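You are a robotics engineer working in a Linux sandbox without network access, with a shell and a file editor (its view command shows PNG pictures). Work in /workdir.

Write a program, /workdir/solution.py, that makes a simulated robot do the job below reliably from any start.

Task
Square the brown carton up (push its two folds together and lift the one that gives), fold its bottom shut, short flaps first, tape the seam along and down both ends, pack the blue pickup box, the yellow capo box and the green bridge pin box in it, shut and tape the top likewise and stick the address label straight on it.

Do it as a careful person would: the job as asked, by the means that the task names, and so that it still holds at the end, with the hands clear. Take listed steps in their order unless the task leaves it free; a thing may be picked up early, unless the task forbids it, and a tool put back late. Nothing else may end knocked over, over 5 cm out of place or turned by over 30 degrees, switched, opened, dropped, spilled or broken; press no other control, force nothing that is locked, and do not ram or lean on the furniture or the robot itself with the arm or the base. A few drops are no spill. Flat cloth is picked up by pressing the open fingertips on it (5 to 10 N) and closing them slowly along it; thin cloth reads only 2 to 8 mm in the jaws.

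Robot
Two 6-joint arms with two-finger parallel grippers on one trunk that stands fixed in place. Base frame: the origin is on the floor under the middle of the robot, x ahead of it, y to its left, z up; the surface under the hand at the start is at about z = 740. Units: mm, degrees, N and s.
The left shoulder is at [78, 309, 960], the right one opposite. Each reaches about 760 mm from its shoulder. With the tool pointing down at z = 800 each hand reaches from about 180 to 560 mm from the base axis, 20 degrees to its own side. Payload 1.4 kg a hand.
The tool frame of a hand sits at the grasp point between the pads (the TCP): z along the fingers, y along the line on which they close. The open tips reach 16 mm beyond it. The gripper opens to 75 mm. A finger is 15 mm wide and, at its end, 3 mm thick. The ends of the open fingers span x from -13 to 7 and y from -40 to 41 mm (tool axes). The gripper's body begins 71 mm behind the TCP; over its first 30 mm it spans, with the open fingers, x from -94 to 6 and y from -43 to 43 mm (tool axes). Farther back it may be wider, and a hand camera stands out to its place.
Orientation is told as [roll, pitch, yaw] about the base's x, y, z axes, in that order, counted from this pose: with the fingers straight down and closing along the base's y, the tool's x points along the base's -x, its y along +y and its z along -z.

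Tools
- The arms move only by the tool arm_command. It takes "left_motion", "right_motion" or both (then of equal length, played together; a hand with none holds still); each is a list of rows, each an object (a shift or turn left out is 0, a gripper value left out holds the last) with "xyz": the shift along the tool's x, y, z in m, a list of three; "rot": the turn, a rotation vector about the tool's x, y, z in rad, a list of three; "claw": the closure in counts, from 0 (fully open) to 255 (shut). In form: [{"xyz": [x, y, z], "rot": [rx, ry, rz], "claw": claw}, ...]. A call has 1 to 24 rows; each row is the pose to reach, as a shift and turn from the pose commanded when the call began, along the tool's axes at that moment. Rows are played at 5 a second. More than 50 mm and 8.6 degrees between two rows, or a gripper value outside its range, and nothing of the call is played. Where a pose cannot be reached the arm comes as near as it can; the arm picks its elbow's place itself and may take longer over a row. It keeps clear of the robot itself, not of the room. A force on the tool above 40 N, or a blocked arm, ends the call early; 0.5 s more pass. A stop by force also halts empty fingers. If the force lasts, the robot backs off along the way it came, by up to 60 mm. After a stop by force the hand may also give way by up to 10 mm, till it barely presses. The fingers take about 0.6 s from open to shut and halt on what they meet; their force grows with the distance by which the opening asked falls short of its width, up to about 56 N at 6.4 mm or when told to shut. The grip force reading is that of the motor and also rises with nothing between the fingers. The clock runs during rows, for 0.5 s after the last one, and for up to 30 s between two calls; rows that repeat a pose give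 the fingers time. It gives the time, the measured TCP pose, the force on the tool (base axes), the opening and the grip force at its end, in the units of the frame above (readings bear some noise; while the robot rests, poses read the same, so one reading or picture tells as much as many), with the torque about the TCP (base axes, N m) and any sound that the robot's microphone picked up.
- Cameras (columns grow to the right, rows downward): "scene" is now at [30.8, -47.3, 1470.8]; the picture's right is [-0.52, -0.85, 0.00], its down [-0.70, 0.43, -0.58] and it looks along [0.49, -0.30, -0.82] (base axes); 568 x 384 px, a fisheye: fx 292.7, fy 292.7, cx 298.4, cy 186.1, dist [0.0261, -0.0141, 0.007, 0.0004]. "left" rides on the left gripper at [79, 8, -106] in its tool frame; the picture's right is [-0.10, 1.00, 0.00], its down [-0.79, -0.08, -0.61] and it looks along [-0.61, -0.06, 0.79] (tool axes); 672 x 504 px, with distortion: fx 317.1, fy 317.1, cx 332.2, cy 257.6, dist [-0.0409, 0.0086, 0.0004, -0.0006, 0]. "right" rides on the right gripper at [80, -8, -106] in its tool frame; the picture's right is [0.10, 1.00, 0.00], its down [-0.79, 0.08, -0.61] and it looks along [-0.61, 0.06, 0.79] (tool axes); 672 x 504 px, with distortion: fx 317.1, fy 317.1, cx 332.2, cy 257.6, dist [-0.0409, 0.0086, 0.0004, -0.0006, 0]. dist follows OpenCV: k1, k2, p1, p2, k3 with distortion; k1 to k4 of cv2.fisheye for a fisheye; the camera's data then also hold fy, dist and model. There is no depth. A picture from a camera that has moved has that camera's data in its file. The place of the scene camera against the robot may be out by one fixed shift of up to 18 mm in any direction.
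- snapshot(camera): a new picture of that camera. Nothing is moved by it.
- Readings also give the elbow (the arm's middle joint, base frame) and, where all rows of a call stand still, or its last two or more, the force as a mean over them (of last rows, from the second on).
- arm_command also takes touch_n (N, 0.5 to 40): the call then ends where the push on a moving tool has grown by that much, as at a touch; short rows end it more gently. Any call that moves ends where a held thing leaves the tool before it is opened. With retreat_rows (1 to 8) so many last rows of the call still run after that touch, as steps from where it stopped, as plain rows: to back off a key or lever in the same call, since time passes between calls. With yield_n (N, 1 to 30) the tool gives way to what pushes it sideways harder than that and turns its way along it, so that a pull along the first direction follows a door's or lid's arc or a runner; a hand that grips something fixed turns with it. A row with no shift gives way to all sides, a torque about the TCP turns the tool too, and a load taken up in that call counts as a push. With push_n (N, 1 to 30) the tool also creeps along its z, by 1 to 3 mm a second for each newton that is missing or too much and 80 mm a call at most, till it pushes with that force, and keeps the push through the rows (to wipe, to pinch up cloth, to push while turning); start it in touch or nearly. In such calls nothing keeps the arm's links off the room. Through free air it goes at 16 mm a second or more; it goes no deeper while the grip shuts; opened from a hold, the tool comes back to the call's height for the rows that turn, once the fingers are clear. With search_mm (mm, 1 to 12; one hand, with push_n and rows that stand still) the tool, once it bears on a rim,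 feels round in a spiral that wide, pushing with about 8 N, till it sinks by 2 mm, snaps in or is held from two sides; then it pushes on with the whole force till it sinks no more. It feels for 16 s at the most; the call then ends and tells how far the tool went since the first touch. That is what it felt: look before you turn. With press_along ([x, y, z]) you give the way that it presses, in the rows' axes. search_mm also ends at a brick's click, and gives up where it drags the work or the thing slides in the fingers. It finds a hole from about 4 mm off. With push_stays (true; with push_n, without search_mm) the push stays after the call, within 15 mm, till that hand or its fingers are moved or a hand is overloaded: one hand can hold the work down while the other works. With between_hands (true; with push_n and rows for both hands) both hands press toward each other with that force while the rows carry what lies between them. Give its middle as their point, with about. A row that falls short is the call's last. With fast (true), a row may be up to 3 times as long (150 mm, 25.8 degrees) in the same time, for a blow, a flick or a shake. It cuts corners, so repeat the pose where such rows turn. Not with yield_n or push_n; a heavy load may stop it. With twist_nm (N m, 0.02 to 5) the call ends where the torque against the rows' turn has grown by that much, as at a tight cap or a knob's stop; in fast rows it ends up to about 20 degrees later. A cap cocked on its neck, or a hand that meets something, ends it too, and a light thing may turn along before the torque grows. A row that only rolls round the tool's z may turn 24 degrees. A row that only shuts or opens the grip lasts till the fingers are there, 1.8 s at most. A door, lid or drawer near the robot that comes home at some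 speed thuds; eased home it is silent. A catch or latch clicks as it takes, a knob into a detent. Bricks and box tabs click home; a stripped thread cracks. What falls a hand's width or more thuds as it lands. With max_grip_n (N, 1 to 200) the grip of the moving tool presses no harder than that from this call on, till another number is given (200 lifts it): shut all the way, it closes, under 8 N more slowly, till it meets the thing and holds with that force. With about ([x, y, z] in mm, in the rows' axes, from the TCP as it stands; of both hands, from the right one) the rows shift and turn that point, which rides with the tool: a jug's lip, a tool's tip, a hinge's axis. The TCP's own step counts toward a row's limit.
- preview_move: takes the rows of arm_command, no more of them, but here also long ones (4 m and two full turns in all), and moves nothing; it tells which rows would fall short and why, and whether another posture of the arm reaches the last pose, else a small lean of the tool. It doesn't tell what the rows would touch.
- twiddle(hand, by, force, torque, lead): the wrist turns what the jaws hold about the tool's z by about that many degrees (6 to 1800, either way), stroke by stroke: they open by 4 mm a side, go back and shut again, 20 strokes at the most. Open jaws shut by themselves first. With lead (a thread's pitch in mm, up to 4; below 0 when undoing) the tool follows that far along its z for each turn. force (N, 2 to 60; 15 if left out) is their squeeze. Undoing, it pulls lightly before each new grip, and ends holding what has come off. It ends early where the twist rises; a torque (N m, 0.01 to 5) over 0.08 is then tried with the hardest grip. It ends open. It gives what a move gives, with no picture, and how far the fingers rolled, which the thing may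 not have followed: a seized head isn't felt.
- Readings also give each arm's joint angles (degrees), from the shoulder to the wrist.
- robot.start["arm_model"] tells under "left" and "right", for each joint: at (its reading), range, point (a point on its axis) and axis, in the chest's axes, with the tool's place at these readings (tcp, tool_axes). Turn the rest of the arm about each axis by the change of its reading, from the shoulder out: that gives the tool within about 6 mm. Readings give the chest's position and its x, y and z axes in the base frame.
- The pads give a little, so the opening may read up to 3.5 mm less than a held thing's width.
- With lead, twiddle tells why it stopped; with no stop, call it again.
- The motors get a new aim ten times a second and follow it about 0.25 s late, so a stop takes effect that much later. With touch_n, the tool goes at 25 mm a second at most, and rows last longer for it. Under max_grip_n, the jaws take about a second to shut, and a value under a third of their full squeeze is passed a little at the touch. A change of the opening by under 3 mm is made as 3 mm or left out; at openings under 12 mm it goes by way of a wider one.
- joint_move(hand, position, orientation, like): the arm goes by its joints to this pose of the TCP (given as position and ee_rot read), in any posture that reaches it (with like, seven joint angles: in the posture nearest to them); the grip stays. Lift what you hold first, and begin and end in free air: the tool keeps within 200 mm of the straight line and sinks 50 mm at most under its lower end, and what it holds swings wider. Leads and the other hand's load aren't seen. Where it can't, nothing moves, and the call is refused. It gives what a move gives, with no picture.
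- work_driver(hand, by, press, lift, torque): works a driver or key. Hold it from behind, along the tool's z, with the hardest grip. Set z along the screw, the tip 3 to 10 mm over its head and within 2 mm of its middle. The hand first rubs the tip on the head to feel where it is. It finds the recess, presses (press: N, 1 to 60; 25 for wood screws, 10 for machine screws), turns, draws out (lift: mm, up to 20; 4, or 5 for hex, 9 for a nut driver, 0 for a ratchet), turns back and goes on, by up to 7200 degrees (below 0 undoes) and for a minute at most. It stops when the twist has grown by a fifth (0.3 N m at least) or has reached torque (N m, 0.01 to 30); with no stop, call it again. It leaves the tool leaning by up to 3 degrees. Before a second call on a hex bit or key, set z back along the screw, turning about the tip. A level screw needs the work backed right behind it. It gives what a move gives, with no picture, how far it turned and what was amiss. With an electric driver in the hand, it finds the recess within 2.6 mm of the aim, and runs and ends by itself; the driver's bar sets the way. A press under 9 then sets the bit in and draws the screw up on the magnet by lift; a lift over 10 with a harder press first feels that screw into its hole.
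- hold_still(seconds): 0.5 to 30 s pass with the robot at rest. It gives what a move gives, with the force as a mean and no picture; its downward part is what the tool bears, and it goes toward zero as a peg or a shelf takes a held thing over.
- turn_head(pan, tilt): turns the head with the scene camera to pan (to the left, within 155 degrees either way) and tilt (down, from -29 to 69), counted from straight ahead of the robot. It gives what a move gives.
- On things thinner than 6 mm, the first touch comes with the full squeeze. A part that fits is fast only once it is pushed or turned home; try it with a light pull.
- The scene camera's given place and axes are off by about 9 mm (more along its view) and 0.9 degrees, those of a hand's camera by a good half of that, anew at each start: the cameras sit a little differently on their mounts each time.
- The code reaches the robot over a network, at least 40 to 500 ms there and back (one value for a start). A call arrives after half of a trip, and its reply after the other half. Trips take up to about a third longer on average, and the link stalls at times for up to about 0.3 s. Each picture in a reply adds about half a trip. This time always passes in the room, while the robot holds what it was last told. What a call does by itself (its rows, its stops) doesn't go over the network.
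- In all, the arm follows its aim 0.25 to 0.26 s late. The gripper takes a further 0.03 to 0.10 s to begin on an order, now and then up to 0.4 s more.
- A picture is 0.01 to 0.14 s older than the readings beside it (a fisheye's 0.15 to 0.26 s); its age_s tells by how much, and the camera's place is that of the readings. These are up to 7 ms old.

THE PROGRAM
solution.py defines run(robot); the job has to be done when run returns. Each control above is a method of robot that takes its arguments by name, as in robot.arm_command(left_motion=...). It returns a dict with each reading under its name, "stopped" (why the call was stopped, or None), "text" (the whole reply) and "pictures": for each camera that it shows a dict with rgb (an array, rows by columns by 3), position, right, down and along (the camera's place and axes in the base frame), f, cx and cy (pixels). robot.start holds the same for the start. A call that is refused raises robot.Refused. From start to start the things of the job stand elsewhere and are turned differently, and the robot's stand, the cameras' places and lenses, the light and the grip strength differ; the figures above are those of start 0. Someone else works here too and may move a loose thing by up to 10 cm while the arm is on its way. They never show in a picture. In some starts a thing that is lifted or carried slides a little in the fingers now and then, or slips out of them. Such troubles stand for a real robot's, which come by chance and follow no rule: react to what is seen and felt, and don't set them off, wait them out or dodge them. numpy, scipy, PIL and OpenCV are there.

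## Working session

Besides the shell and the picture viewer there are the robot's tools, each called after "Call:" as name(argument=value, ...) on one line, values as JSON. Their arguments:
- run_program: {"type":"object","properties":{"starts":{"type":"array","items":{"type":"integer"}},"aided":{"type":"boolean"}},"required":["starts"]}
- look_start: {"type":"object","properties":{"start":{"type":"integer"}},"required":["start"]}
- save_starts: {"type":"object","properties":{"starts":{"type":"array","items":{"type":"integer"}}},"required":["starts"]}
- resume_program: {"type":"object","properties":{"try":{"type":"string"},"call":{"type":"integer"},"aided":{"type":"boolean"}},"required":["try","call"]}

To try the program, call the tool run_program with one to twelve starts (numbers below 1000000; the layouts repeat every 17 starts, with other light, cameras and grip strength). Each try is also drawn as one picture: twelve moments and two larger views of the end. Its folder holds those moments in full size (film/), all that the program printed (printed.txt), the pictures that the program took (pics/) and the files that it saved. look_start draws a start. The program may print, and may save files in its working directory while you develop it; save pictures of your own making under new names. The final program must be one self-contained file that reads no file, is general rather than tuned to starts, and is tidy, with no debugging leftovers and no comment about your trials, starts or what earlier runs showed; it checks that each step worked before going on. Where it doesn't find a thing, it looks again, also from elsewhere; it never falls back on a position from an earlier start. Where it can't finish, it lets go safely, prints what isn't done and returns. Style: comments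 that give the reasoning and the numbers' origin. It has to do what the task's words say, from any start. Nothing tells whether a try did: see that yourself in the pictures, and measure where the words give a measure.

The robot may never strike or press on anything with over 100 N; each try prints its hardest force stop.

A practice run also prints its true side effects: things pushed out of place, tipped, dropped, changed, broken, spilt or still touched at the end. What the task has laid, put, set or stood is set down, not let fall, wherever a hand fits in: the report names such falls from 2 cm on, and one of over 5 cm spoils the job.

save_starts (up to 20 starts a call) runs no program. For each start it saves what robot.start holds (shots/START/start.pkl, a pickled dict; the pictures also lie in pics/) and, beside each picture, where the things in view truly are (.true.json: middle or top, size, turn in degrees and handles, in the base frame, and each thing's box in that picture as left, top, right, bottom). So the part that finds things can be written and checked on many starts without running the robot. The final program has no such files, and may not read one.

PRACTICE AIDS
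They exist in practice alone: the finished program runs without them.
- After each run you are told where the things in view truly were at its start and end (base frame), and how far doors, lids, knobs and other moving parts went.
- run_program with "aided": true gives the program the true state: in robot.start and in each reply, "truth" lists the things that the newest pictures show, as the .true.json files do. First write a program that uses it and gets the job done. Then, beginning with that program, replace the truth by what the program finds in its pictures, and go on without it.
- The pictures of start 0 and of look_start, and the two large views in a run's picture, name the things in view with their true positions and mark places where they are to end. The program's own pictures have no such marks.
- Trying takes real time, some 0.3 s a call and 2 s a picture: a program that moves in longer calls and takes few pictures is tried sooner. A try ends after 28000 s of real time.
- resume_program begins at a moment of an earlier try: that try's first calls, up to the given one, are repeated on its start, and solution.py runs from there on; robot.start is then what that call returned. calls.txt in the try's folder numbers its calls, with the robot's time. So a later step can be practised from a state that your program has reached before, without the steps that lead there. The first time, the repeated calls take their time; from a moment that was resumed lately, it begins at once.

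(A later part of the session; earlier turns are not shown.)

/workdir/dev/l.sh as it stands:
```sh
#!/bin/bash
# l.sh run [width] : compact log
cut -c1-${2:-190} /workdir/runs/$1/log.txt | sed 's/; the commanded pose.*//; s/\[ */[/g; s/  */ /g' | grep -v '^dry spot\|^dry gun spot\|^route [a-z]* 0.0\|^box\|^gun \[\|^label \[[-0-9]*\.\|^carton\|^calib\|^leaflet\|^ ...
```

Call:
run_program(starts=[35,36,38,41,43,44,46,47], aided=true)

```text
start 35: the program ran to its end; ended at 1663 s after 946 calls; force stops 0; side effects: none; picture: runs/104_start35/film.png
truly, at the start (base frame, mm): blue pickup box middle [223.0, 50.0, 758.0], turned -92.0 degrees; brown carton inside top [325.0, -210.0, 818.0], turned -93.0 degrees; yellow capo box middle [308.0, 50.0, 754.0], turned -89.0 degrees; green bridge pin box middle [411.0, 80.0, 753.0], turned -6.0 degrees; address label middle [528.0, 50.0, 815.0], turned -90.0 degrees; new potentiometer middle [313.0, 367.0, 758.0], turned -90.0 degrees; chrome dome knob middle [260.0, 360.0, 749.0], turned -90.0 degrees; knurled brass nut middle [206.0, 350.0, 756.0], turned -90.0 degrees; bare single coil middle [372.0, 345.0, 749.0], turned -90.0 degrees; new potentiometer middle [313.0, 299.0, 758.0], turned -90.0 degrees; chrome dome knob middle [260.0, 300.0, 749.0], turned -90.0 degrees; knurled brass nut middle [206.0, 300.0, 756.0], turned -90.0 degrees; nut rail middle [206.0, 300.0, 747.0], turned -90.0 degrees; bare single coil middle [430.0, 345.0, 749.0], turned -90.0 degrees; chrome dome knob middle [260.0, 240.0, 749.0], turned -90.0 degrees; knurled brass nut middle [206.0, 250.0, 756.0], turned -90.0 degrees
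truly, at the end (base frame, mm): brown carton middle [482.0, -192.0, 792.0], turned -59.0 degrees; address label middle [416.0, -232.0, 845.0], turned -151.0 degrees; brown carton back top flap middle [386.0, -257.0, 843.0], turned to 90.1 degrees (shut 90.0, open 0.0); brown carton right top flap middle [454.0, -298.0, 839.0], turned to 89.8 degrees (shut 90.0, open 0.0); brown carton back wall middle [353.0, -276.0, 792.0], turned to 92.5 degrees (shut 90.0, open 0.0); brown carton left top flap middle [381.0, -170.0, 838.0], turned to 91.9 degrees (shut 90.0, open 0.0); brown carton front top flap middle [449.0, -212.0, 843.0], turned to 90.1 degrees (shut 90.0, open 0.0); brown carton right wall middle [474.0, -331.0, 792.0], turned to 87.5 degrees (shut 90.0, open 0.0); brown carton back bottom flap middle [386.0, -257.0, 742.0], turned to 90.0 degrees (shut 90.0, open 0.0); brown carton left wall middle [361.0, -138.0, 792.0], turned to 87.5 degrees (shut 90.0, open 0.0); new potentiometer middle [313.0, 231.0, 758.0], turned -90.0 degrees; chrome dome knob middle [260.0, 240.0, 749.0], turned -90.0 degrees; red tape gun middle [357.0, -561.0, 769.0], turned 2.0 degrees; cream coil cover middle [372.0, 230.0, 749.0], turned -90.0 degrees; knurled brass nut middle [206.0, 250.0, 756.0], turned -90.0 degrees; cream coil cover middle [430.0, 230.0, 749.0], turned -90.0 degrees
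truly, parts that move: brown carton back bottom flap turns from 90 (shut) to 0 (open) degrees: 0 at the start, -12.9 to 90.3 on the way, 90 at the end; brown carton left bottom flap turns from 90 (shut) to 0 (open) degrees: 0 at the start, 0 to 166.2 on the way, 89.7 at the end; brown carton left wall turns from 90 (shut) to 0 (open) degrees: 2 at the start, 2 to 135 on the way, 87.5 at the end; brown carton left top flap turns from 90 (shut) to 0 (open) degrees: 0 at the start, 0 to 166.5 on the way, 91.9 at the end; brown carton front bottom flap turns from 90 (shut) to 0 (open) degrees: 0 at the start, -1.8 to 90.3 on the way, 89.9 at the end; brown carton front top flap turns from 90 (shut) to 0 (open) degrees: 0 at the start, -4.4 to 90.3 on the way, 90.1 at the end; brown carton back wall turns from 90 (shut) to 0 (open) degrees: 178 at the start, 45 to 178 on the way, 92.5 at the end; brown carton back top flap turns from 90 (shut) to 0 (open) degrees: 0 at the start, 0 to 90.4 on the way, 90.1 at the end
END None

start 36: the program ran to its end; ended at 1526 s after 968 calls; force stops 0; side effects: none; picture: runs/104_start36/film.png
truly, at the start (base frame, mm): blue pickup box middle [367.0, 196.0, 758.0], turned -94.0 degrees; brown carton inside top [370.0, -91.0, 818.0], turned -88.0 degrees; yellow capo box middle [480.0, 97.0, 754.0], turned -87.0 degrees; green bridge pin box middle [575.0, 79.0, 753.0], turned -49.0 degrees; address label middle [700.0, 173.0, 815.0], turned -105.0 degrees; brown carton back bottom flap middle [329.0, -242.0, 751.0], turned to 0.0 degrees (shut 90.0, open 0.0); knurled brass nut middle [356.0, 450.0, 756.0], turned -90.0 degrees; brown carton back wall middle [418.0, -240.0, 751.0], turned to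 178.0 degrees (shut 90.0, open 0.0); brown carton front bottom flap middle [325.0, -92.0, 742.0], turned to 0.0 degrees (shut 90.0, open 0.0); brown carton left bottom flap middle [328.0, -57.0, 748.0], turned to 0.0 degrees (shut 90.0, open 0.0); chrome dome knob middle [410.0, 460.0, 749.0], turned -90.0 degrees; knurled brass nut middle [356.0, 400.0, 756.0], turned -90.0 degrees; brown carton left wall middle [413.0, -55.0, 748.0], turned to 2.0 degrees (shut 90.0, open 0.0); nut rail middle [356.0, 400.0, 747.0], turned -90.0 degrees; new potentiometer middle [463.0, 467.0, 758.0], turned -90.0 degrees; brown carton back top flap middle [507.0, -237.0, 751.0], turned to 0.0 degrees (shut 90.0, open 0.0)
truly, at the end (base frame, mm): brown carton middle [511.0, -176.0, 792.0], turned -103.0 degrees; address label middle [434.0, -162.0, 845.0], turned 166.0 degrees; brown carton right top flap middle [417.0, -233.0, 839.0], turned to 89.8 degrees (shut 90.0, open 0.0); brown carton right wall middle [409.0, -270.0, 792.0], turned to 87.4 degrees (shut 90.0, open 0.0); brown carton back top flap middle [397.0, -156.0, 843.0], turned to 90.0 degrees (shut 90.0, open 0.0); brown carton front top flap middle [473.0, -167.0, 843.0], turned to 90.1 degrees (shut 90.0, open 0.0); brown carton back wall middle [360.0, -147.0, 792.0], turned to 92.6 degrees (shut 90.0, open 0.0); brown carton left top flap middle [454.0, -90.0, 838.0], turned to 91.8 degrees (shut 90.0, open 0.0); red tape gun middle [507.0, -411.0, 769.0], turned -3.0 degrees; brown carton left wall middle [461.0, -52.0, 792.0], turned to 87.4 degrees (shut 90.0, open 0.0); knurled brass nut middle [356.0, 350.0, 756.0], turned -90.0 degrees; chrome dome knob middle [410.0, 340.0, 749.0], turned -90.0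 degrees; bass side tuner middle [381.0, -650.0, 766.0], turned -90.0 degrees; new potentiometer middle [463.0, 331.0, 758.0], turned -90.0 degrees; knurled brass nut middle [356.0, 400.0, 756.0], turned -90.0 degrees; treble side tuner middle [455.0, -650.0, 766.0], turned -90.0 degrees
truly, parts that move: brown carton back bottom flap turns from 90 (shut) to 0 (open) degrees: 0 at the start, -14.2 to 90.3 on the way, 90 at the end; brown carton back wall turns from 90 (shut) to 0 (open) degrees: 178 at the start, 45 to 178 on the way, 92.6 at the end; brown carton front bottom flap turns from 90 (shut) to 0 (open) degrees: 0 at the start, -3.5 to 90.3 on the way, 90 at the end; brown carton left bottom flap turns from 90 (shut) to 0 (open) degrees: 0 at the start, 0 to 167.2 on the way, 89.7 at the end; brown carton left wall turns from 90 (shut) to 0 (open) degrees: 2 at the start, 2 to 135 on the way, 87.4 at the end; brown carton back top flap turns from 90 (shut) to 0 (open) degrees: 0 at the start, 0 to 90.4 on the way, 90 at the end; brown carton left top flap turns from 90 (shut) to 0 (open) degrees: 0 at the start, -1.5 to 166.4 on the way, 91.8 at the end; brown carton front top flap turns from 90 (shut) to 0 (open) degrees: 0 at the start, -5.1 to 90.4 on the way, 90.1 at the end
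END None

start 38: the program ran to its end; ended at 1883 s after 927 calls; force stops 0; side effects: none; picture: runs/104_start38/film.png
truly, at the start (base frame, mm): brown carton middle [376.0, -22.0, 742.0], turned -88.0 degrees; blue pickup box middle [379.0, 268.0, 758.0], turned -40.0 degrees; brown carton inside top [332.0, -23.0, 818.0], turned -88.0 degrees; yellow capo box middle [353.0, 153.0, 754.0], turned -171.0 degrees; green bridge pin box middle [542.0, 133.0, 753.0], turned -126.0 degrees; address label middle [647.0, 233.0, 815.0], turned -104.0 degrees; brown carton front bottom flap middle [288.0, -24.0, 742.0], turned to 0.0 degrees (shut 90.0, open 0.0); brown carton left bottom flap middle [291.0, 11.0, 748.0], turned to 0.0 degrees (shut 90.0, open 0.0); brown carton back bottom flap middle [292.0, -174.0, 751.0], turned to 0.0 degrees (shut 90.0, open 0.0); brown carton left wall middle [375.0, 13.0, 748.0], turned to 2.0 degrees (shut 90.0, open 0.0); chrome dome knob middle [360.0, 390.0, 749.0], turned -90.0 degrees; new potentiometer middle [413.0, 381.0, 758.0], turned -90.0 degrees; brown carton back wall middle [381.0, -172.0, 751.0], turned to 178.0 degrees (shut 90.0, open 0.0); knurled brass nut middle [306.0, 400.0, 756.0], turned -90.0 degrees; cream coil cover middle [472.0, 380.0, 749.0], turned -90.0 degrees; brown carton left top flap middle [460.0, 16.0, 748.0], turned to 0.0 degrees (shut 90.0, open 0.0)
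truly, at the end (base frame, mm): brown carton middle [498.0, -176.0, 792.0], turned -58.0 degrees; address label middle [435.0, -217.0, 845.0], turned -147.0 degrees; brown carton back top flap middle [404.0, -243.0, 843.0], turned to 90.1 degrees (shut 90.0, open 0.0); brown carton back wall middle [372.0, -263.0, 792.0], turned to 92.6 degrees (shut 90.0, open 0.0); brown carton right top flap middle [473.0, -283.0, 837.0], turned to 92.5 degrees (shut 90.0, open 0.0); brown carton left top flap middle [397.0, -156.0, 837.0], turned to 92.7 degrees (shut 90.0, open 0.0); brown carton front top flap middle [466.0, -196.0, 843.0], turned to 90.2 degrees (shut 90.0, open 0.0); brown carton right wall middle [495.0, -314.0, 792.0], turned to 87.4 degrees (shut 90.0, open 0.0); brown carton back bottom flap middle [404.0, -243.0, 742.0], turned to 90.0 degrees (shut 90.0, open 0.0); brown carton left wall middle [375.0, -125.0, 792.0], turned to 87.4 degrees (shut 90.0, open 0.0); bass side tuner middle [331.0, -600.0, 766.0], turned -90.0 degrees; treble side tuner middle [405.0, -600.0, 766.0], turned -90.0 degrees; bass side tuner middle [332.0, -655.0, 766.0], turned -90.0 degrees; treble side tuner middle [405.0, -655.0, 766.0], turned -90.0 degrees; red tape gun middle [565.0, -432.0, 769.0], turned -11.0 degrees; tuner block middle [368.0, -657.0, 756.0], turned -90.0 degrees
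truly, parts that move: brown carton front bottom flap turns from 90 (shut) to 0 (open) degrees: 0 at the start, -1.5 to 90.3 on the way, 89.8 at the end; brown carton left bottom flap turns from 90 (shut) to 0 (open) degrees: 0 at the start, 0 to 163.5 on the way, 89.7 at the end; brown carton back bottom flap turns from 90 (shut) to 0 (open) degrees: 0 at the start, -15 to 90.3 on the way, 90 at the end; brown carton left wall turns from 90 (shut) to 0 (open) degrees: 2 at the start, 2 to 135 on the way, 87.4 at the end; brown carton back wall turns from 90 (shut) to 0 (open) degrees: 178 at the start, 45 to 178 on the way, 92.6 at the end; brown carton left top flap turns from 90 (shut) to 0 (open) degrees: 0 at the start, 0 to 166.3 on the way, 92.7 at the end; brown carton front top flap turns from 90 (shut) to 0 (open) degrees: 0 at the start, -0.6 to 90.4 on the way, 90.2 at the end; brown carton back top flap turns from 90 (shut) to 0 (open) degrees: 0 at the start, -0.7 to 90.4 on the way, 90.1 at the end
END None

start 41: the program ran to its end; ended at 815 s after 467 calls; force stops 0; side effects: none; picture: runs/104_start41/film.png
truly, at the start (base frame, mm): blue pickup box middle [392.0, 131.0, 758.0], turned -91.0 degrees; brown carton inside top [488.0, -175.0, 818.0], turned -90.0 degrees; yellow capo box middle [533.0, 129.0, 754.0], turned 176.0 degrees; green bridge pin box middle [631.0, 43.0, 753.0], turned 80.0 degrees; address label middle [728.0, 50.0, 815.0], turned -90.0 degrees; brown carton front bottom flap middle [444.0, -175.0, 742.0], turned to 0.0 degrees (shut 90.0, open 0.0); brown carton left bottom flap middle [448.0, -140.0, 748.0], turned to 0.0 degrees (shut 90.0, open 0.0); brown carton back bottom flap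 middle [444.0, -325.0, 751.0], turned to 0.0 degrees (shut 90.0, open 0.0); knurled brass nut middle [406.0, 250.0, 756.0], turned -90.0 degrees; brown carton right bottom flap middle [448.0, -360.0, 744.0], turned to -0.0 degrees (shut 90.0, open 0.0); chrome dome knob middle [460.0, 240.0, 749.0], turned -90.0 degrees; knurled brass nut middle [406.0, 300.0, 756.0], turned -90.0 degrees; nut rail middle [406.0, 300.0, 747.0], turned -90.0 degrees; brown carton left wall middle [533.0, -140.0, 748.0], turned to 2.0 degrees (shut 90.0, open 0.0); brown carton back wall middle [533.0, -325.0, 751.0], turned to 178.0 degrees (shut 90.0, open 0.0); new potentiometer middle [513.0, 231.0, 758.0], turned -90.0 degrees
truly, at the end (base frame, mm): brown carton middle [498.0, -238.0, 866.0], turned -31.0 degrees; blue pickup box middle [392.0, 131.0, 758.0], turned -91.0 degrees; brown carton inside top [538.0, -172.0, 911.0], turned -31.0 degrees; yellow capo box middle [533.0, 129.0, 754.0], turned 176.0 degrees; green bridge pin box middle [631.0, 43.0, 753.0], turned 80.0 degrees; address label middle [728.0, 50.0, 815.0], turned -90.0 degrees; brown carton front bottom flap middle [518.0, -205.0, 917.0], turned to 90.3 degrees (shut 90.0, open 0.0); brown carton left bottom flap middle [477.0, -137.0, 913.0], turned to 90.9 degrees (shut 90.0, open 0.0); brown carton left wall middle [445.0, -116.0, 866.0], turned to 87.4 degrees (shut 90.0, open 0.0); knurled brass nut middle [406.0, 250.0, 756.0], turned -90.0 degrees; brown carton front top flap middle [499.0, -237.0, 778.0], turned to 1.0 degrees (shut 90.0, open 0.0); brown carton back bottom flap middle [564.0, -142.0, 917.0], turned to 90.1 degrees (shut 90.0, open 0.0); knurled brass nut middle [406.0, 300.0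, 756.0], turned -90.0 degrees; chrome dome knob middle [460.0, 240.0, 749.0], turned -90.0 degrees; nut rail middle [406.0, 300.0, 747.0], turned -90.0 degrees; brown carton left top flap middle [445.0, -116.0, 782.0], turned to 0.0 degrees (shut 90.0, open 0.0)
truly, parts that move: brown carton front bottom flap turns from 90 (shut) to 0 (open) degrees: 0 at the start, -3.2 to 90.3 on the way, 90.3 at the end; brown carton left bottom flap turns from 90 (shut) to 0 (open) degrees: 0 at the start, 0 to 164.6 on the way, 90.9 at the end; brown carton back bottom flap turns from 90 (shut) to 0 (open) degrees: 0 at the start, -14 to 90.3 on the way, 90.1 at the end; brown carton right bottom flap turns from 90 (shut) to 0 (open) degrees: -0 at the start, -0 to 164.7 on the way, 90 at the end; brown carton left wall turns from 90 (shut) to 0 (open) degrees: 2 at the start, 2 to 135 on the way, 87.4 at the end; brown carton back wall turns from 90 (shut) to 0 (open) degrees: 178 at the start, 45 to 178 on the way, 92.6 at the end; brown carton left top flap turns from 90 (shut) to 0 (open) degrees: 0 at the start, 0 to 0 on the way, 0 at the end; brown carton front top flap turns from 90 (shut) to 0 (open) degrees: 0 at the start, -4.3 to 4.1 on the way, 1 at the end
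no way to turn the carton; letting go and looking again
no way to turn the carton; letting go and looking again
no way to turn the carton; letting go and looking again
no way to turn the carton; letting go and looking again
no way to turn the carton; letting go and looking again
no way to turn the carton; letting go and looking again
no way to turn the carton; letting go and looking again
END turn the carton from 270 degrees

start 43: the program ran to its end; ended at 1634 s after 969 calls; force stops 0; side effects: none; picture: runs/104_start43/film.png
truly, at the start (base frame, mm): brown carton middle [299.0, -197.0, 742.0], turned -92.0 degrees; blue pickup box middle [211.0, -10.0, 758.0], turned 137.0 degrees; brown carton inside top [254.0, -196.0, 818.0], turned -92.0 degrees; yellow capo box middle [297.0, 115.0, 754.0], turned -56.0 degrees; green bridge pin box middle [393.0, 60.0, 753.0], turned -94.0 degrees; address label middle [541.0, 80.0, 815.0], turned -86.0 degrees; new potentiometer middle [313.0, 367.0, 758.0], turned -90.0 degrees; chrome dome knob middle [260.0, 360.0, 749.0], turned -90.0 degrees; knurled brass nut middle [206.0, 350.0, 756.0], turned -90.0 degrees; bare single coil middle [372.0, 345.0, 749.0], turned -90.0 degrees; new potentiometer middle [313.0, 299.0, 758.0], turned -90.0 degrees; chrome dome knob middle [260.0, 300.0, 749.0], turned -90.0 degrees; brown carton left wall middle [300.0, -162.0, 748.0], turned to 2.0 degrees (shut 90.0, open 0.0); knurled brass nut middle [206.0, 300.0, 756.0], turned -90.0 degrees; brown carton left top flap middle [385.0, -164.0, 748.0], turned to 0.0 degrees (shut 90.0, open 0.0); brown carton front top flap middle [388.0, -199.0, 742.0], turned to 0.0 degrees (shut 90.0, open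 0.0)
truly, at the end (base frame, mm): brown carton middle [444.0, -294.0, 792.0], turned -74.0 degrees; address label middle [371.0, -319.0, 845.0], turned -165.0 degrees; brown carton back top flap middle [335.0, -332.0, 843.0], turned to 90.1 degrees (shut 90.0, open 0.0); brown carton front top flap middle [407.0, -305.0, 843.0], turned to 90.1 degrees (shut 90.0, open 0.0); brown carton left top flap middle [352.0, -247.0, 836.0], turned to 94.4 degrees (shut 90.0, open 0.0); brown carton back wall middle [298.0, -342.0, 792.0], turned to 92.5 degrees (shut 90.0, open 0.0); brown carton left wall middle [340.0, -211.0, 792.0], turned to 87.5 degrees (shut 90.0, open 0.0); new potentiometer middle [313.0, 231.0, 758.0], turned -90.0 degrees; chrome dome knob middle [260.0, 240.0, 749.0], turned -90.0 degrees; knurled brass nut middle [206.0, 250.0, 756.0], turned -90.0 degrees; cream coil cover middle [372.0, 230.0, 749.0], turned -90.0 degrees; cream coil cover middle [430.0, 230.0, 749.0], turned -90.0 degrees; chrome dome knob middle [260.0, 300.0, 749.0], turned -90.0 degrees; new potentiometer middle [313.0, 299.0, 758.0], turned -90.0 degrees; knurled brass nut middle [206.0, 300.0, 756.0], turned -90.0 degrees; red tape gun middle [399.0, -582.0, 769.0], turned 5.0 degrees
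truly, parts that move: brown carton left wall turns from 90 (shut) to 0 (open) degrees: 2 at the start, 2 to 135 on the way, 87.5 at the end; brown carton left top flap turns from 90 (shut) to 0 (open) degrees: 0 at the start, 0 to 166.3 on the way, 94.4 at the end; brown carton front top flap turns from 90 (shut) to 0 (open) degrees: 0 at the start, -3.7 to 90.3 on the way, 90.1 at the end; brown carton back bottom flap turns from 90 (shut) to 0 (open) degrees: 0 at the start, -14.8 to 90.3 on the way, 90 at the end; brown carton back wall turns from 90 (shut) to 0 (open) degrees: 178 at the start, 45 to 178 on the way, 92.5 at the end; brown carton left bottom flap turns from 90 (shut) to 0 (open) degrees: 0 at the start, 0 to 165.9 on the way, 89.7 at the end; brown carton front bottom flap turns from 90 (shut) to 0 (open) degrees: 0 at the start, -2.5 to 90.4 on the way, 89.9 at the end; brown carton back top flap turns from 90 (shut) to 0 (open) degrees: 0 at the start, -0.2 to 90.3 on the way, 90.1 at the end
stopped in row 4 (right hand): the held thing left the tool; the commanded pose is now the measured one; letting go and looking again
END None

start 44: the program ran to its end; ended at 1796 s after 1018 calls; force stops 0; side effects: none; picture: runs/104_start44/film.png
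truly, at the start (base frame, mm): brown carton middle [533.0, -158.0, 742.0], turned -113.0 degrees; blue pickup box middle [406.0, 75.0, 758.0], turned -62.0 degrees; brown carton inside top [492.0, -140.0, 818.0], turned -113.0 degrees; yellow capo box middle [536.0, 53.0, 754.0], turned 124.0 degrees; green bridge pin box middle [639.0, 43.0, 753.0], turned 71.0 degrees; address label middle [728.0, 29.0, 815.0], turned -95.0 degrees; brown carton back bottom flap middle [393.0, -261.0, 751.0], turned to 0.0 degrees (shut 90.0, open 0.0); brown carton front bottom flap middle [451.0, -123.0, 742.0], turned to 0.0 degrees (shut 90.0, open 0.0); brown carton left bottom flap middle [469.0, -92.0, 748.0], turned to 0.0 degrees (shut 90.0, open 0.0); knurled brass nut middle [406.0, 300.0, 756.0], turned -90.0 degrees; brown carton back wall middle [475.0, -296.0, 751.0], turned to 178.0 degrees (shut 90.0, open 0.0); knurled brass nut middle [406.0, 250.0, 756.0], turned -90.0 degrees; chrome dome knob middle [460.0, 310.0, 749.0], turned -90.0 degrees; nut rail middle [406.0, 250.0, 747.0], turned -90.0 degrees; brown carton left wall middle [547.0, -125.0, 748.0], turned to 2.0 degrees (shut 90.0, open 0.0); chrome dome knob middle [460.0, 250.0, 749.0], turned -90.0 degrees
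truly, at the end (base frame, mm): brown carton middle [536.0, -135.0, 792.0], turned -54.0 degrees; address label middle [473.0, -179.0, 845.0], turned -144.0 degrees; brown carton back top flap middle [440.0, -199.0, 843.0], turned to 90.1 degrees (shut 90.0, open 0.0); brown carton back wall middle [409.0, -221.0, 792.0], turned to 88.0 degrees (shut 90.0, open 0.0); brown carton right top flap middle [517.0, -236.0, 839.0], turned to 89.9 degrees (shut 90.0, open 0.0); brown carton left top flap middle [428.0, -119.0, 838.0], turned to 91.3 degrees (shut 90.0, open 0.0); knurled brass nut middle [406.0, 200.0, 756.0], turned -90.0 degrees; brown carton front top flap middle [505.0, -157.0, 843.0], turned to 90.2 degrees (shut 90.0, open 0.0); knurled brass nut middle [406.0, 250.0, 756.0], turned -90.0 degrees; brown carton right wall middle [539.0, -268.0, 792.0], turned to 92.0 degrees (shut 90.0, open 0.0); brown carton back bottom flap middle [440.0, -199.0, 742.0], turned to 90.0 degrees (shut 90.0, open 0.0); nut rail middle [406.0, 250.0, 747.0], turned -90.0 degrees; brown carton left wall middle [406.0, -88.0, 792.0], turned to 92.0 degrees (shut 90.0, open 0.0); chrome dome knob middle [460.0, 190.0, 749.0], turned -90.0 degrees; knurled brass nut middle [406.0, 300.0, 756.0], turned -90.0 degrees; chrome dome knob middle [460.0, 250.0, 749.0], turned -90.0 degrees
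truly, parts that move: brown carton back bottom flap turns from 90 (shut) to 0 (open) degrees: 0 at the start, -14.2 to 90.3 on the way, 90 at the end; brown carton front bottom flap turns from 90 (shut) to 0 (open) degrees: 0 at the start, -2.5 to 90.4 on the way, 90 at the end; brown carton left bottom flap turns from 90 (shut) to 0 (open) degrees: 0 at the start, 0 to 164.4 on the way, 89.7 at the end; brown carton back wall turns from 90 (shut) to 0 (open) degrees: 178 at the start, 45 to 178 on the way, 88 at the end; brown carton left wall turns from 90 (shut) to 0 (open) degrees: 2 at the start, 2 to 135 on the way, 92 at the end; brown carton right bottom flap turns from 90 (shut) to 0 (open) degrees: -0 at the start, -0 to 166.7 on the way, 89.7 at the end; brown carton back top flap turns from 90 (shut) to 0 (open) degrees: 0 at the start, 0 to 90.4 on the way, 90.1 at the end; brown carton front top flap turns from 90 (shut) to 0 (open) degrees: 0 at the start, -2.4 to 90.3 on the way, 90.2 at the end
stopped in row 21 (left hand): the arm was blocked; the commanded pose is now the measured one; letting go and looking again
stopped in row 1 (left hand): the arm was blocked (hand on something outside); the commanded pose is now the measured one; letting go and looking again
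END None

start 46: the program ran to its end; ended at 1779 s after 911 calls; force stops 0; side effects: none; picture: runs/104_start46/film.png
truly, at the start (base frame, mm): brown carton middle [431.0, -73.0, 742.0], turned -81.0 degrees; blue pickup box middle [359.0, 181.0, 758.0], turned -84.0 degrees; brown carton inside top [387.0, -80.0, 818.0], turned -81.0 degrees; yellow capo box middle [439.0, 126.0, 754.0], turned -92.0 degrees; green bridge pin box middle [531.0, 121.0, 753.0], turned 115.0 degrees; address label middle [653.0, 152.0, 815.0], turned -55.0 degrees; brown carton back bottom flap middle [367.0, -235.0, 751.0], turned to 0.0 degrees (shut 90.0, open 0.0); brown carton front bottom flap middle [343.0, -88.0, 742.0], turned to 0.0 degrees (shut 90.0, open 0.0); brown carton back wall middle [455.0, -221.0, 751.0], turned to 178.0 degrees (shut 90.0, open 0.0); brown carton left bottom flap middle [341.0, -52.0, 748.0], turned to 0.0 degrees (shut 90.0, open 0.0); knurled brass nut middle [356.0, 450.0, 756.0], turned -90.0 degrees; brown carton left wall middle [425.0, -38.0, 748.0], turned to 2.0 degrees (shut 90.0, open 0.0); knurled brass nut middle [356.0, 400.0, 756.0], turned -90.0 degrees; nut rail middle [356.0, 400.0, 747.0], turned -90.0 degrees; brown carton back top flap middle [543.0, -206.0, 751.0], turned to 0.0 degrees (shut 90.0, open 0.0); knurled brass nut middle [356.0, 350.0, 756.0], turned -90.0 degrees
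truly, at the end (base frame, mm): brown carton middle [488.0, -184.0, 792.0], turned -59.0 degrees; address label middle [424.0, -229.0, 845.0], turned -149.0 degrees; brown carton back top flap middle [392.0, -249.0, 843.0], turned to 90.1 degrees (shut 90.0, open 0.0); brown carton back wall middle [359.0, -268.0, 792.0], turned to 92.6 degrees (shut 90.0, open 0.0); brown carton right top flap middle [460.0, -290.0, 837.0], turned to 93.2 degrees (shut 90.0, open 0.0); brown carton left top flap middle [387.0, -162.0, 837.0], turned to 93.2 degrees (shut 90.0, open 0.0); brown carton front top flap middle [455.0, -204.0, 843.0], turned to 90.2 degrees (shut 90.0, open 0.0); brown carton right wall middle [481.0, -322.0, 792.0], turned to 87.4 degrees (shut 90.0, open 0.0); brown carton left wall middle [366.0, -130.0, 792.0], turned to 87.4 degrees (shut 90.0, open 0.0); red tape gun middle [511.0, -444.0, 769.0], turned 19.0 degrees; knurled brass nut middle [356.0, 350.0, 756.0], turned -90.0 degrees; bass side tuner middle [381.0, -650.0, 766.0], turned -90.0 degrees; chrome dome knob middle [410.0, 340.0, 749.0], turned -90.0 degrees; new potentiometer middle [463.0, 331.0, 758.0], turned -90.0 degrees; knurled brass nut middle [356.0, 400.0, 756.0], turned -90.0 degrees; treble side tuner middle [455.0, -650.0, 766.0], turned -90.0 degrees
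truly, parts that move: brown carton back bottom flap turns from 90 (shut) to 0 (open) degrees: 0 at the start, -16.3 to 90.3 on the way, 90 at the end; brown carton front bottom flap turns from 90 (shut) to 0 (open) degrees: 0 at the start, -2.1 to 90.3 on the way, 89.9 at the end; brown carton back wall turns from 90 (shut) to 0 (open) degrees: 178 at the start, 45 to 178 on the way, 92.6 at the end; brown carton left bottom flap turns from 90 (shut) to 0 (open) degrees: 0 at the start, 0 to 166.6 on the way, 89.7 at the end; brown carton left wall turns from 90 (shut) to 0 (open) degrees: 2 at the start, 2 to 135 on the way, 87.4 at the end; brown carton back top flap turns from 90 (shut) to 0 (open) degrees: 0 at the start, -0.2 to 90.4 on the way, 90.1 at the end; brown carton left top flap turns from 90 (shut) to 0 (open) degrees: 0 at the start, 0 to 166.2 on the way, 93.2 at the end; brown carton front top flap turns from 90 (shut) to 0 (open) degrees: 0 at the start, -3.3 to 90.4 on the way, 90.2 at the end
END None

start 47: the program ran to its end; ended at 919 s after 526 calls; force stops 0; side effects: none; picture: runs/104_start47/film.png
truly, at the start (base frame, mm): brown carton middle [409.0, -154.0, 742.0], turned -91.0 degrees; blue pickup box middle [358.0, 119.0, 758.0], turned 36.0 degrees; brown carton inside top [365.0, -153.0, 818.0], turned -91.0 degrees; yellow capo box middle [583.0, -3.0, 754.0], turned -87.0 degrees; green bridge pin box middle [501.0, 22.0, 753.0], turned -139.0 degrees; address label middle [693.0, 100.0, 815.0], turned -56.0 degrees; brown carton front bottom flap middle [320.0, -152.0, 742.0], turned to 0.0 degrees (shut 90.0, open 0.0); brown carton back bottom flap middle [317.0, -302.0, 751.0], turned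 to 0.0 degrees (shut 90.0, open 0.0); brown carton left bottom flap middle [325.0, -117.0, 748.0], turned to 0.0 degrees (shut 90.0, open 0.0); brown carton back wall middle [406.0, -304.0, 751.0], turned to 178.0 degrees (shut 90.0, open 0.0); brown carton left wall middle [410.0, -119.0, 748.0], turned to 2.0 degrees (shut 90.0, open 0.0); brown carton front top flap middle [498.0, -156.0, 742.0], turned to 0.0 degrees (shut 90.0, open 0.0); brown carton left top flap middle [495.0, -121.0, 748.0], turned to 0.0 degrees (shut 90.0, open 0.0); brown carton back top flap middle [495.0, -306.0, 751.0], turned to 0.0 degrees (shut 90.0, open 0.0); knurled brass nut middle [356.0, 300.0, 756.0], turned -90.0 degrees; chrome dome knob middle [410.0, 290.0, 749.0], turned -90.0 degrees
truly, at the end (base frame, mm): brown carton middle [498.0, -208.0, 792.0], turned -82.0 degrees; blue pickup box middle [357.0, -17.0, 758.0], turned -43.0 degrees; yellow capo box middle [583.0, -3.0, 754.0], turned -87.0 degrees; green bridge pin box middle [439.0, 73.0, 753.0], turned -30.0 degrees; address label middle [693.0, 100.0, 815.0], turned -56.0 degrees; brown carton left wall middle [407.0, -112.0, 792.0], turned to 87.4 degrees (shut 90.0, open 0.0); brown carton left top flap middle [407.0, -112.0, 877.0], turned to 1.2 degrees (shut 90.0, open 0.0); brown carton left bottom flap middle [414.0, -149.0, 746.0], turned to 89.9 degrees (shut 90.0, open 0.0); brown carton back wall middle [347.0, -237.0, 792.0], turned to 92.6 degrees (shut 90.0, open 0.0); brown carton back top flap middle [348.0, -236.0, 881.0], turned to 1.0 degrees (shut 90.0, open 0.0); brown carton front bottom flap middle [460.0, -214.0, 742.0], turned to 90.2 degrees (shut 90.0, open 0.0); brown carton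 front top flap middle [498.0, -208.0, 881.0], turned to 0.9 degrees (shut 90.0, open 0.0); chrome dome knob middle [410.0, 290.0, 749.0], turned -90.0 degrees; new potentiometer middle [463.0, 281.0, 758.0], turned -90.0 degrees; brown carton right bottom flap middle [432.0, -295.0, 746.0], turned to 89.9 degrees (shut 90.0, open 0.0); cream coil cover middle [522.0, 280.0, 749.0], turned -90.0 degrees
truly, parts that move: brown carton front bottom flap turns from 90 (shut) to 0 (open) degrees: 0 at the start, -2.4 to 90.3 on the way, 90.2 at the end; brown carton back bottom flap turns from 90 (shut) to 0 (open) degrees: 0 at the start, -14.8 to 90.3 on the way, 90 at the end; brown carton left bottom flap turns from 90 (shut) to 0 (open) degrees: 0 at the start, 0 to 164.4 on the way, 89.9 at the end; brown carton back wall turns from 90 (shut) to 0 (open) degrees: 178 at the start, 45 to 178 on the way, 92.6 at the end; brown carton left wall turns from 90 (shut) to 0 (open) degrees: 2 at the start, 2 to 135 on the way, 87.4 at the end; brown carton front top flap turns from 90 (shut) to 0 (open) degrees: 0 at the start, -3.8 to 1.3 on the way, 0.9 at the end; brown carton left top flap turns from 90 (shut) to 0 (open) degrees: 0 at the start, 0 to 1.2 on the way, 1.2 at the end; brown carton back top flap turns from 90 (shut) to 0 (open) degrees: 0 at the start, 0 to 4.2 on the way, 1 at the end
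the blue pickup box is not where it was; letting go and looking again
no free way for the right arm; letting go and looking again
no free way for the right arm; letting go and looking again
no free way for the right arm; letting go and looking again
no free way for the right arm; letting go and looking again
no free way for the right arm; letting go and looking again
END get its hands free
```

```bash
cd /workdir; dev/l.sh 104_start41 170 | grep -v "roll \[" | sed -n '/fold the front bottom/,$p' | head -48; echo; dev/l.sh 104_start47 200 | sed -n '/pack the blue/,$p' | head -40
```

```text
== 258 fold the front bottom flap #1 (474 s)
 261 close [443 -223 865] y-84 r270 sq87 RB86 BB41 LB88 | err [2 0 -1] [0 0 0] sq-0 
 265 rolled l err [0 2 7] F [0 -1 -8]
 273 watch [497 -179 865] y-54 r270 sq87 FB41 RB85 BB41 LB88 | err [2 1 -1] [0 0 0] sq-1 
== 273 tape the bottom #1 (505 s)
 277 gun gun err [-2 -2 3]
seize gun 22.0 51.7
 289 in hand taken centre [3 -2 -2] handle [3 0 -2] tilt 0 0 w 22.0
ways up 18 [0.3]
 held [2. -1.7 1.5 0.2] 0.85
 296 in hand upright centre [2 -3 1] handle [3 -3 3] tilt 92 90 w 22.0
 299 close [495 -179 869] y-55 r270 sq88 FB44 RB84 BB41 LB86 | err [0 2 2] [0 0 0] sq0 
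 310 shut l err [1 1 -3] F [0 -1 -12]
 held [-0.4 -0.4 1. 0.8] 0.85
 held [-0.1 0.3 0.1 0.1] 0.86
 held [-0.1 0. 0. 0.1] 0.86
 held [0.1 -0. -0.1 -0.1] 0.88
 held [0.3 -0.1 0.1 0.1] 0.91
345 TEXT ['heard: snap']
 held [0. -0.4 -0.3 -0.5] 0.86
 held [-0.1 0.1 0.8 0.6] 0.8
 360 in hand back centre [3 2 -6] handle [2 4 -8] tilt 1 0 w 22.0
 371 watch [541 -170 866] y-32 r270 sq87 FB84 RB88 BB90 LB92 | err [-2 2 0] [0 0 0] sq-0 TRUE FB90
 tape 0 0
 tape 42 42
 tape 6 6
tape [1.0, 1.0, 1.0] [True, True, True] Counter({'rip': 13, 'snap': 1})
 374 watch [543 -171 867] y-32 r270 sq87 FB90 RB90 BB90 LB90 | err [0 1 1] [0 0 0] sq-1 
== 374 turn the carton from 270 degrees #1 (676 s)
choose turn the carton -9.68 [32, -50, -30] station 4/6 room -19 q[-4 73 1 95 61 -90] gap -1 to 17 [638 -230 865] by [-48 20 -27 0]
374 TROUBLE no way to turn the carton
 388 watch [542 -170 865] y-32 r270 sq88 FB90 RB90 BB90 LB90 | err [-1 2 -1] [0 0 0] sq1 
== 388 turn the carton from 270 degrees #2 (690 s)
choose turn the carton -9.62 [32, -50, -30] station 4/6 room -19 q[-4 73 1 95 61 -90] gap -2 to 17 [637 -229 865] by [-48 20 -27 0]
388 TROUBLE no way to turn the carton
 401 watch [542 -170 865] y-32 r270 sq88 FB90 RB90 BB90 LB90 | err [-1 3 -1] [0 0 0] sq1 
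== 401 turn the carton from 270 degrees #3 (705 s)
choose turn the carton -9.62 [32, -50, -30] station 4/6 room -19 q[-4 73 1 95 61 -90] gap -2 to 17 [637 -228 865] by [-48 20 -27 0]
401 TROUBLE no way to turn the carton
 414 watch [542 -170 865] y-32 r270 sq88 FB90 RB90 BB90 LB90 | err [-1 2 -1] [0 0 0] sq1 
== 414 turn the carton from 270 degrees #4 (719 s)
choose turn the carton -9.59 [32, -50, -30] station 4/6 room -19 q[-4 73 1 95 61 -90] gap -2 to 17 [637 -229 865] by [-48 20 -27 0]
414 TROUBLE no way to turn the carton
 427 watch [542 -170 865] y-32 r270 sq88 FB90 RB90 BB90 LB90 | err [-1 3 -1] [0 0 0] sq0 
== 427 turn the carton from 270 degrees #5 (734 s)
choose turn the carton -9.58 [32, -50, -30] station 4/6 room -19 q[-4 73 1 95 61 -90] gap -2 to 17 [637 -229 865] by [-48 20 -27 0]
427 TROUBLE no way to turn the carton
 440 watch [542 -170 865] y-32 r270 sq88 FB90 RB90 BB90 LB90 | err [-1 2 -1] [0 0 0] sq0 

== 441 pack the blue pickup box #1 (711 s)
choose pack the blue pickup box NONE
grasps [(0.0, 'left', (0, 0, 0)), (0.0, 'left', (0, 0, 180))]
dry left (0, 0, 0) [333. -10. 779.8]
 444 blue pickup box err [-2 -2 0]
seize blue pickup box 51.7 31.0
above [-0.5 0.3 -0.4]
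down [-0.6 0.8 1. ]
 460 watch [410 -224 793] y-82 r90 sq88 FB90 RB90 BB90 LB90 | err [2 -1 0] [0 0 0] sq0 
== 460 pack the blue pickup box #2 (732 s)
463 TROUBLE the blue pickup box is not where it was
 478 watch [409 -224 793] y-82 r90 sq88 FB90 RB90 BB90 LB90 | err [1 -1 1] [0 0 0] sq0 
== 478 pack the blue pickup box #3 (760 s)
choose pack the blue pickup box NONE
grasps [(np.float64(0.8), 'right', (40, 0, 166)), (np.float64(0.9), 'right', (30, 0, 166))]
dry right (40, 0, 166) [325.6 -2.9 776. ]
 482 blue pickup box err [0 0 1]
seize blue pickup box 51.3 29.0
above [-0.3 0.1 4.3]
down [1.5 0.2 17.2]
route right -24.2 20 [0. 13.] 
502 TROUBLE no free way for the right arm
route right -24.3 20 [2. 13.] 
route right -24.3 20 [2. 13.] 
508 TROUBLE no free way for the right arm
route right -24.7 20 [1. 13.] 
route right -24.7 20 [1. 13.] 
514 TROUBLE no free way for the right arm
route right -24.6 20 [-0. 13.] 
route right -24.6 20 [-0. 13.] 
520 TROUBLE no free way for the right arm
route right -25.7 20 [-1. 13.] 
route right -25.7 20 [-1. 13.] 
526 TROUBLE no free way for the right arm
END get its hands free 526 848 clock 919.1
label [-280 22 -314] yaw 26.02378243436661 0 [76.0, 114.0, 0.0]
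```

```bash
cd /workdir; sed -n 1,40p src/f_carton.py; sed -n 104,260p src/f_carton.py
```

```text
# ------------------------------------------------------ work on the carton

# Where the carton stands for each kind of work: the ys and yaws for Bench.spot. Elsewhere a wrist comes
# to its limit, or an arm too near the other one.
FOR_SHORT_FLAPS = (-180, -165, -130), (-88, -88, -86)
FOR_LONG_FLAPS = (-260, -240, -210), (-90, -88, -84)
FOR_PACKING = (-225, -225, -215), (-82, -82, -82)
FOR_TAPE = (-320, -230, -180), (-77, -60, -55)
SLANTS = (22, 15, 8, 0, -8)


def pinching(arm, flap, end, slant, along, depth, back=0):
    """The pose at which a hand holds a long flap: coming from its own side, slanted to the flap's edge."""
    inward, u = -end * flap.R[:, 1], flap.R[:, 0] * arm.side * np.sign(flap.R[1, 0])
    return Pose(flap.p - (along + 10 * back) * u + (depth - FLAP / 2 - back * (depth + 22)) * inward,
                axes(cosd(slant) * u + sind(slant) * inward, cosd(slant) * inward - sind(slant) * u))


def by_corner(arm, carton, side, angle, force, back, slant):
    """The pose at which a hand holds an upper long flap by its corner, and presses down 64 mm inside the wall."""
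    end, wall = carton.upper_end, carton.wall(side)
    pose = pinching(arm, carton.flap(side, end, angle), end, slant, LONG / 2 - 14 + 42 * back, 12)
    return pose.pushing(-force * Z, pose.p + (64 - (pose.p - wall.p) @ wall.R[:, 2]) * wall.R[:, 2])


def off_place(carton, goal):
    """How far the carton is from the goal, in mm; a degree counts as three."""
    return max(np.linalg.norm((carton.middle - goal.middle)[:2]), 3 * abs(yaw_of(carton.R) - yaw_of(goal.R)))


class Folder(Bench):
    """The steps that square, turn and fold the carton."""

    @property
    def weight(self):
        """Of the carton with what is in it (N)."""
        return 1.0 + 1.3 * len(self.packed)

        def push(*steps):
            """Goes through (angle, force) steps, each but the first with the number of rows that it takes.

            Tells by how much the hands have come nearer to each other than they were meant to.
            """
            rows = [both(*row) for a, b in zip(steps, steps[1:]) for row in np.linspace(a[:2], b[:2], b[2] + 1)[1:]]
            body.play({arm: [row[arm] for row in rows] for arm in body.arms})
            ahead = sum((arm.goal.p - arm.pose.p) @ u * arm.side for arm in body.arms)
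            DEV.note('   ', steps[-1], 'ahead', round(ahead, 1), *[I(arm.pose.p - arm.goal.p) for arm in body.arms], right.width)  #dev
            if ahead > 35:
                raise Trouble("a finger has slipped off its fold")
            return ahead

        self.approach(lambda: beside(25), {left: 0, right: jaws(*best[right][1:])})
        self.expected = at(92).folded(85)
        body.move(beside(4), speed=30)
        body.settle(left, right, within=2)
        body.move({left: beside(-2)[left].pushing(-5 * Z), right: beside(-2)[right].pushing(-2 * Z * flat)}, speed=15)
        DEV.note('    landed', *[(arm.pose.p - arm.goal.p - 2 * Z).round(1) for arm in body.arms], right.width)  #dev
        if flat:
            most = min(22, *(10 * MOST_LEAD / arm.lead(pose) for arm, pose in both(2, 10).items()))     # what the softer arm can give
            # Pressed on the table, the right fingers would stick and then leap; so they skim up to their fold.
            skimming = both(2, 0)[right].shifted((right.pose.p[2] + 0.5 - both(2, 0)[right].p[2]) * Z)
            body.move({right: [skimming.shifted(out * u) for out in (5, -5)]}, speed=10)
            push((2, 3), (2, 9, 5), (2, 9, 2))
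            shut = push((2, 9), (4, 10, 3), (11, 11, 5), (11, 11, 1))
            DEV.opening(self, push, most)  #dev
            push((11, 11), (13, most, 6), (14, most, 4), (22, 14, 4))
            if push((22, 14), (36, 10, 5), (36, 10, 2)) < shut - 8:     # open so far, it is 16 mm shorter
                push((36, 10), (4, 8, 10), (2, 0, 4))
                raise Trouble("the carton does not open")
            push((36, 10), (54, 6, 6), (88, 3, 12), (88, 3, 2))
        else:
            push((start, 1), (start, np.interp(start, (10, 50), (11, 5)), 5), (max(start, 54), 5, 14), (88, 3, 12), (88, 3, 2))
        body.settle(left, within=6)     # on the table, the fingertip would jam as it pushes on
        DEV.peek(self, 88)  #dev
        push((88, 3), (92, 3, 9), (120, 4, 10), (133, 4, 7), (133, 5, 3))
        DEV.peek(self, 137)  #dev
        push((133, 5), (129, 3, 4), (92, 0, 10))
        body.move({left: left.goal.shifted(-25 * u + 15 * Z), right: right.goal.shifted(40 * u + 10 * Z)}, speed=60)

    # ---------------------------------------------------------------- turning

    def slide(self, goal):
        """Moves the carton over the table between the fingertips, low down, where they don't skew it."""
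        body, sense = self.body, np.sign(turn_of(goal.R @ self.carton.R.T)[2])
        way = self.carton.way_to(goal, 12)
        near = [(carton, self.around(carton)) for carton in way[::2]]

        def press(arm, carton, gap, lean, aside, follow, spin):
            wall = carton.wall(arm.name)
            spot = wall.at(z=-CARD / 2) + wall.R[:, :2] @ (-np.round(wall.R[2, :2]) * (wall.half[:2] - 32))
            spot = spot + 32 * sense * arm.side * np.cross(Z, carton.R[:, 0])       # off the middle, to turn it
            u = rot_z(aside) @ (follow * carton.R[:, 0] + (1 - follow) * way[6].R[:, 0])
            return touching(spot, wall.R[:, 2], leaning(-arm.side * u, lean, np.cross(u, Z)) @ rot_z(spin)).shifted(-gap * wall.R[:, 2])

        hows = {}
        for arm in body.arms:
            shape = self.shape(arm, 0)
            hows[arm] = best_of([(abs(how[0] - 32) / 60 + abs(how[1]) / 100 + (1 - how[2]) / 10 + abs(how[3]) / 200, shape,
                                  [(press(arm, carton, 0, *how), around) for carton, around in near] +
                                  [(press(arm, carton, 15, *how), around) for carton, around in (near[0], near[-1])], how)
                                 for how in itertools.product((26, 32, 40, 50, 62), (0, 15, -15, 30, -30, -45), (1, 0.5, 0), (0, 45, -45))],
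                                "slide the carton")
        self.approach(lambda: {arm: press(arm, self.carton, 15, *how) for arm, how in hows.items()}, dict.fromkeys(hows, 0))
        self.expected = goal = self.carton.set_down(goal.middle, goal.R)
        way = self.carton.way_to(goal, 8 + int(off_place(self.carton, goal) / 12))
        body.move({arm: press(arm, way[0], -5, *how) for arm, how in hows.items()}, speed=30)
        body.play({arm: [press(arm, carton, -5, *how).pushing(1.5 * self.weight * carton.wall(arm.name).R[:, 2])
                         for carton in way[:1] * 2 + way + way[-1:]] for arm, how in hows.items()})
        body.move({arm: press(arm, goal, 15, *how) for arm, how in hows.items()}, speed=40)

    def stand_up(self, may_slide):
        """Takes the lying carton by the upper flap of its bottom, and rolls it over onto its top flaps.

        The flap's crease would not bear the carton, so its far edge stays on the table all the way. Where
        the hand can't get at the flap, the carton is only slid to a better place.
        """
        body, arm, key = self.body, self.left, ("back", -1)
        goal = self.spot(self.carton.placed(0, 0, 0, BOTTOM_UP), *FOR_SHORT_FLAPS)
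        bends = np.interp(range(25), (0, 16, 24), (25, 25, 0))      # the hand leads by what the crease gives

        def grasp(carton, bend, back, slant, along):
            flap, u = carton.flap(*key, -bend), carton.R[:, 0]
            inward = flap.R[:, 1]
            return Pose(flap.p + along * u + (18 - FLAP / 2 - 40 * back) * inward - back * 10 * u,
                        axes(cosd(slant) * u + sind(slant) * inward, inward))

        def entry(carton, back, *how):
            return Pose(grasp(carton, -carton.flaps[key], back, *how).p, grasp(carton, bends[0], back, *how).R)

        options, shape, things = [], self.shape(arm, 30), self.things()
        places = [self.carton.placed(goal.middle[0] + dx, goal.middle[1] + dy, yaw)
                  for dx in (-25, 0, 25) for dy in (-20, 15) for yaw in (-108, -98, -88)] if may_slide else []
        for first in [self.carton] + places:
            way = first.way_to(goal, 6)
            near = [self.around(carton, [key]) for carton in way]
            cost = off_place(first, self.carton) / 2000 + 0.3 * (first is not self.carton)
            cost += np.linalg.norm((first.middle - goal.middle)[:2]) / 400
            cost += max(0, 10 - min(room_between(carton.blocks(), things) for carton in way)) / 8
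            for how in itertools.product((22, 30, 40, 50), (0, -20, -40)):
                stations = [(entry(first, back, *how), near[0]) for back in (1, 0)] + [(grasp(goal, 0, 1, *how), near[-1])]
                stations += [(grasp(carton, bend, 0, *how), around) for carton, bend, around in zip(way, bends[::4], near)]
                options.append((cost + abs(how[1] + 20) / 150 + abs(how[0] - 30) / 60, shape, stations, (first, *how)))
        while True:
            first, *how = best_of(options, "stand the carton up")
            if first is self.carton:
                break
            try:
                return self.slide(first)
            except Unreachable:
                options = [option for option in options if option[-1][0] is not first]
        self.approach(lambda: {arm: entry(self.carton, 1, *how)}, {arm: 40})
        body.move({arm: entry(self.carton, 0, *how)}, speed=50)
        body.move({arm: grasp(self.carton, bends[0], 0, *how)}, speed=30, widths={arm: 0})
        self.seize(arm, "flap", 1.2, 6)
        self.expected = goal = self.carton.set_down(goal.middle, goal.R)
        body.play({arm: [grasp(carton, bend, 0, *how).pushing(0.6 * Z) for carton, bend in zip(self.carton.way_to(goal, 24), bends)]})
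        body.move({arm: [grasp(goal, 0, 0, *how)] * 3})
        body.grip({arm: 24})
        body.move({arm: grasp(goal, 0, 1, *how)}, speed=60)

    def tip_over(self, toward):
        """Turns the carton a quarter about its length, on the shortest way toward the given roll.

        The fingertips squeeze its ends 6 cm off its middle of mass, on the side that is to come up, so it
        swings round by its own weight as they lift it.
        """
        body, force = self.body, 5.0
        roll = self.carton.roll + (90 if (toward - self.carton.roll) % 360 == 90 else -90)
        goal = self.spot(self.carton.placed(0, 0, 0, toward), *(FOR_PACKING if self.taped else FOR_SHORT_FLAPS))
        yaw = yaw_of(goal.R) if roll % 180 else (yaw_of(goal.R) + yaw_of(self.carton.R)) / 2
        goal = self.carton.placed(*goal.middle[:2], yaw, roll)
        pivot = goal.R[2, 1:] * [48, 60] - self.carton.R[2, 1:] * [14, 8]
        near = [(carton, self.around(carton)) for carton in self.carton.way_to(goal, 3)]

        def press(arm, carton, gap, lean, aside, spin):
            inward = -arm.side * carton.R[:, 0]
            spot = carton.middle + carton.R @ [arm.side * (LONG / 2 + CARD), *pivot]
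            R = leaning(rot_z(aside) @ inward, lean, np.cross(carton.R[:, 0], Z)) @ rot_z(spin)
            return touching(spot, inward, R).shifted(-gap * inward)

        hows = {}
        for arm in body.arms:
            shape = self.shape(arm, 0)
            hows[arm] = best_of([(abs(how[0] - 45) / 60 + abs(abs(how[1]) - 15) / 100 + abs(how[2]) / 300, shape,
                                  [(press(arm, carton, 0, *how), around) for carton, around in near] +
                                  [(press(arm, carton, 15, *how), around) for carton, around in (near[0], near[-1])], how)
                                 for how in itertools.product((32, 40, 50, 60), (0, 15, -15, 30, -30, -40, -50), (0, 30, -30))],
                                "turn the carton")
        self.approach(lambda: {arm: press(arm, self.carton, 15, *how) for arm, how in hows.items()}, dict.fromkeys(hows, 0))
        self.expected, first = goal, self.carton
        steps = [(first, 0, newtons) for newtons in np.linspace(0, force, 5)]
        steps += [(carton, lift, force) for carton, lift in zip(first.way_to(goal, 24), np.interp(range(25), (0, 8, 18, 24), (0, 8, 8, 0)))]
        steps += [(goal, -3, newtons) for newtons in np.linspace(force, 0, 6)]
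        body.move({arm: press(arm, first, -2, *how) for arm, how in hows.items()}, speed=30)
        body.play({arm: [press(arm, carton, -2, *how).shifted(lift * Z).pushing(-newtons * arm.side * carton.R[:, 0] + 0.06 * lift * Z)
```

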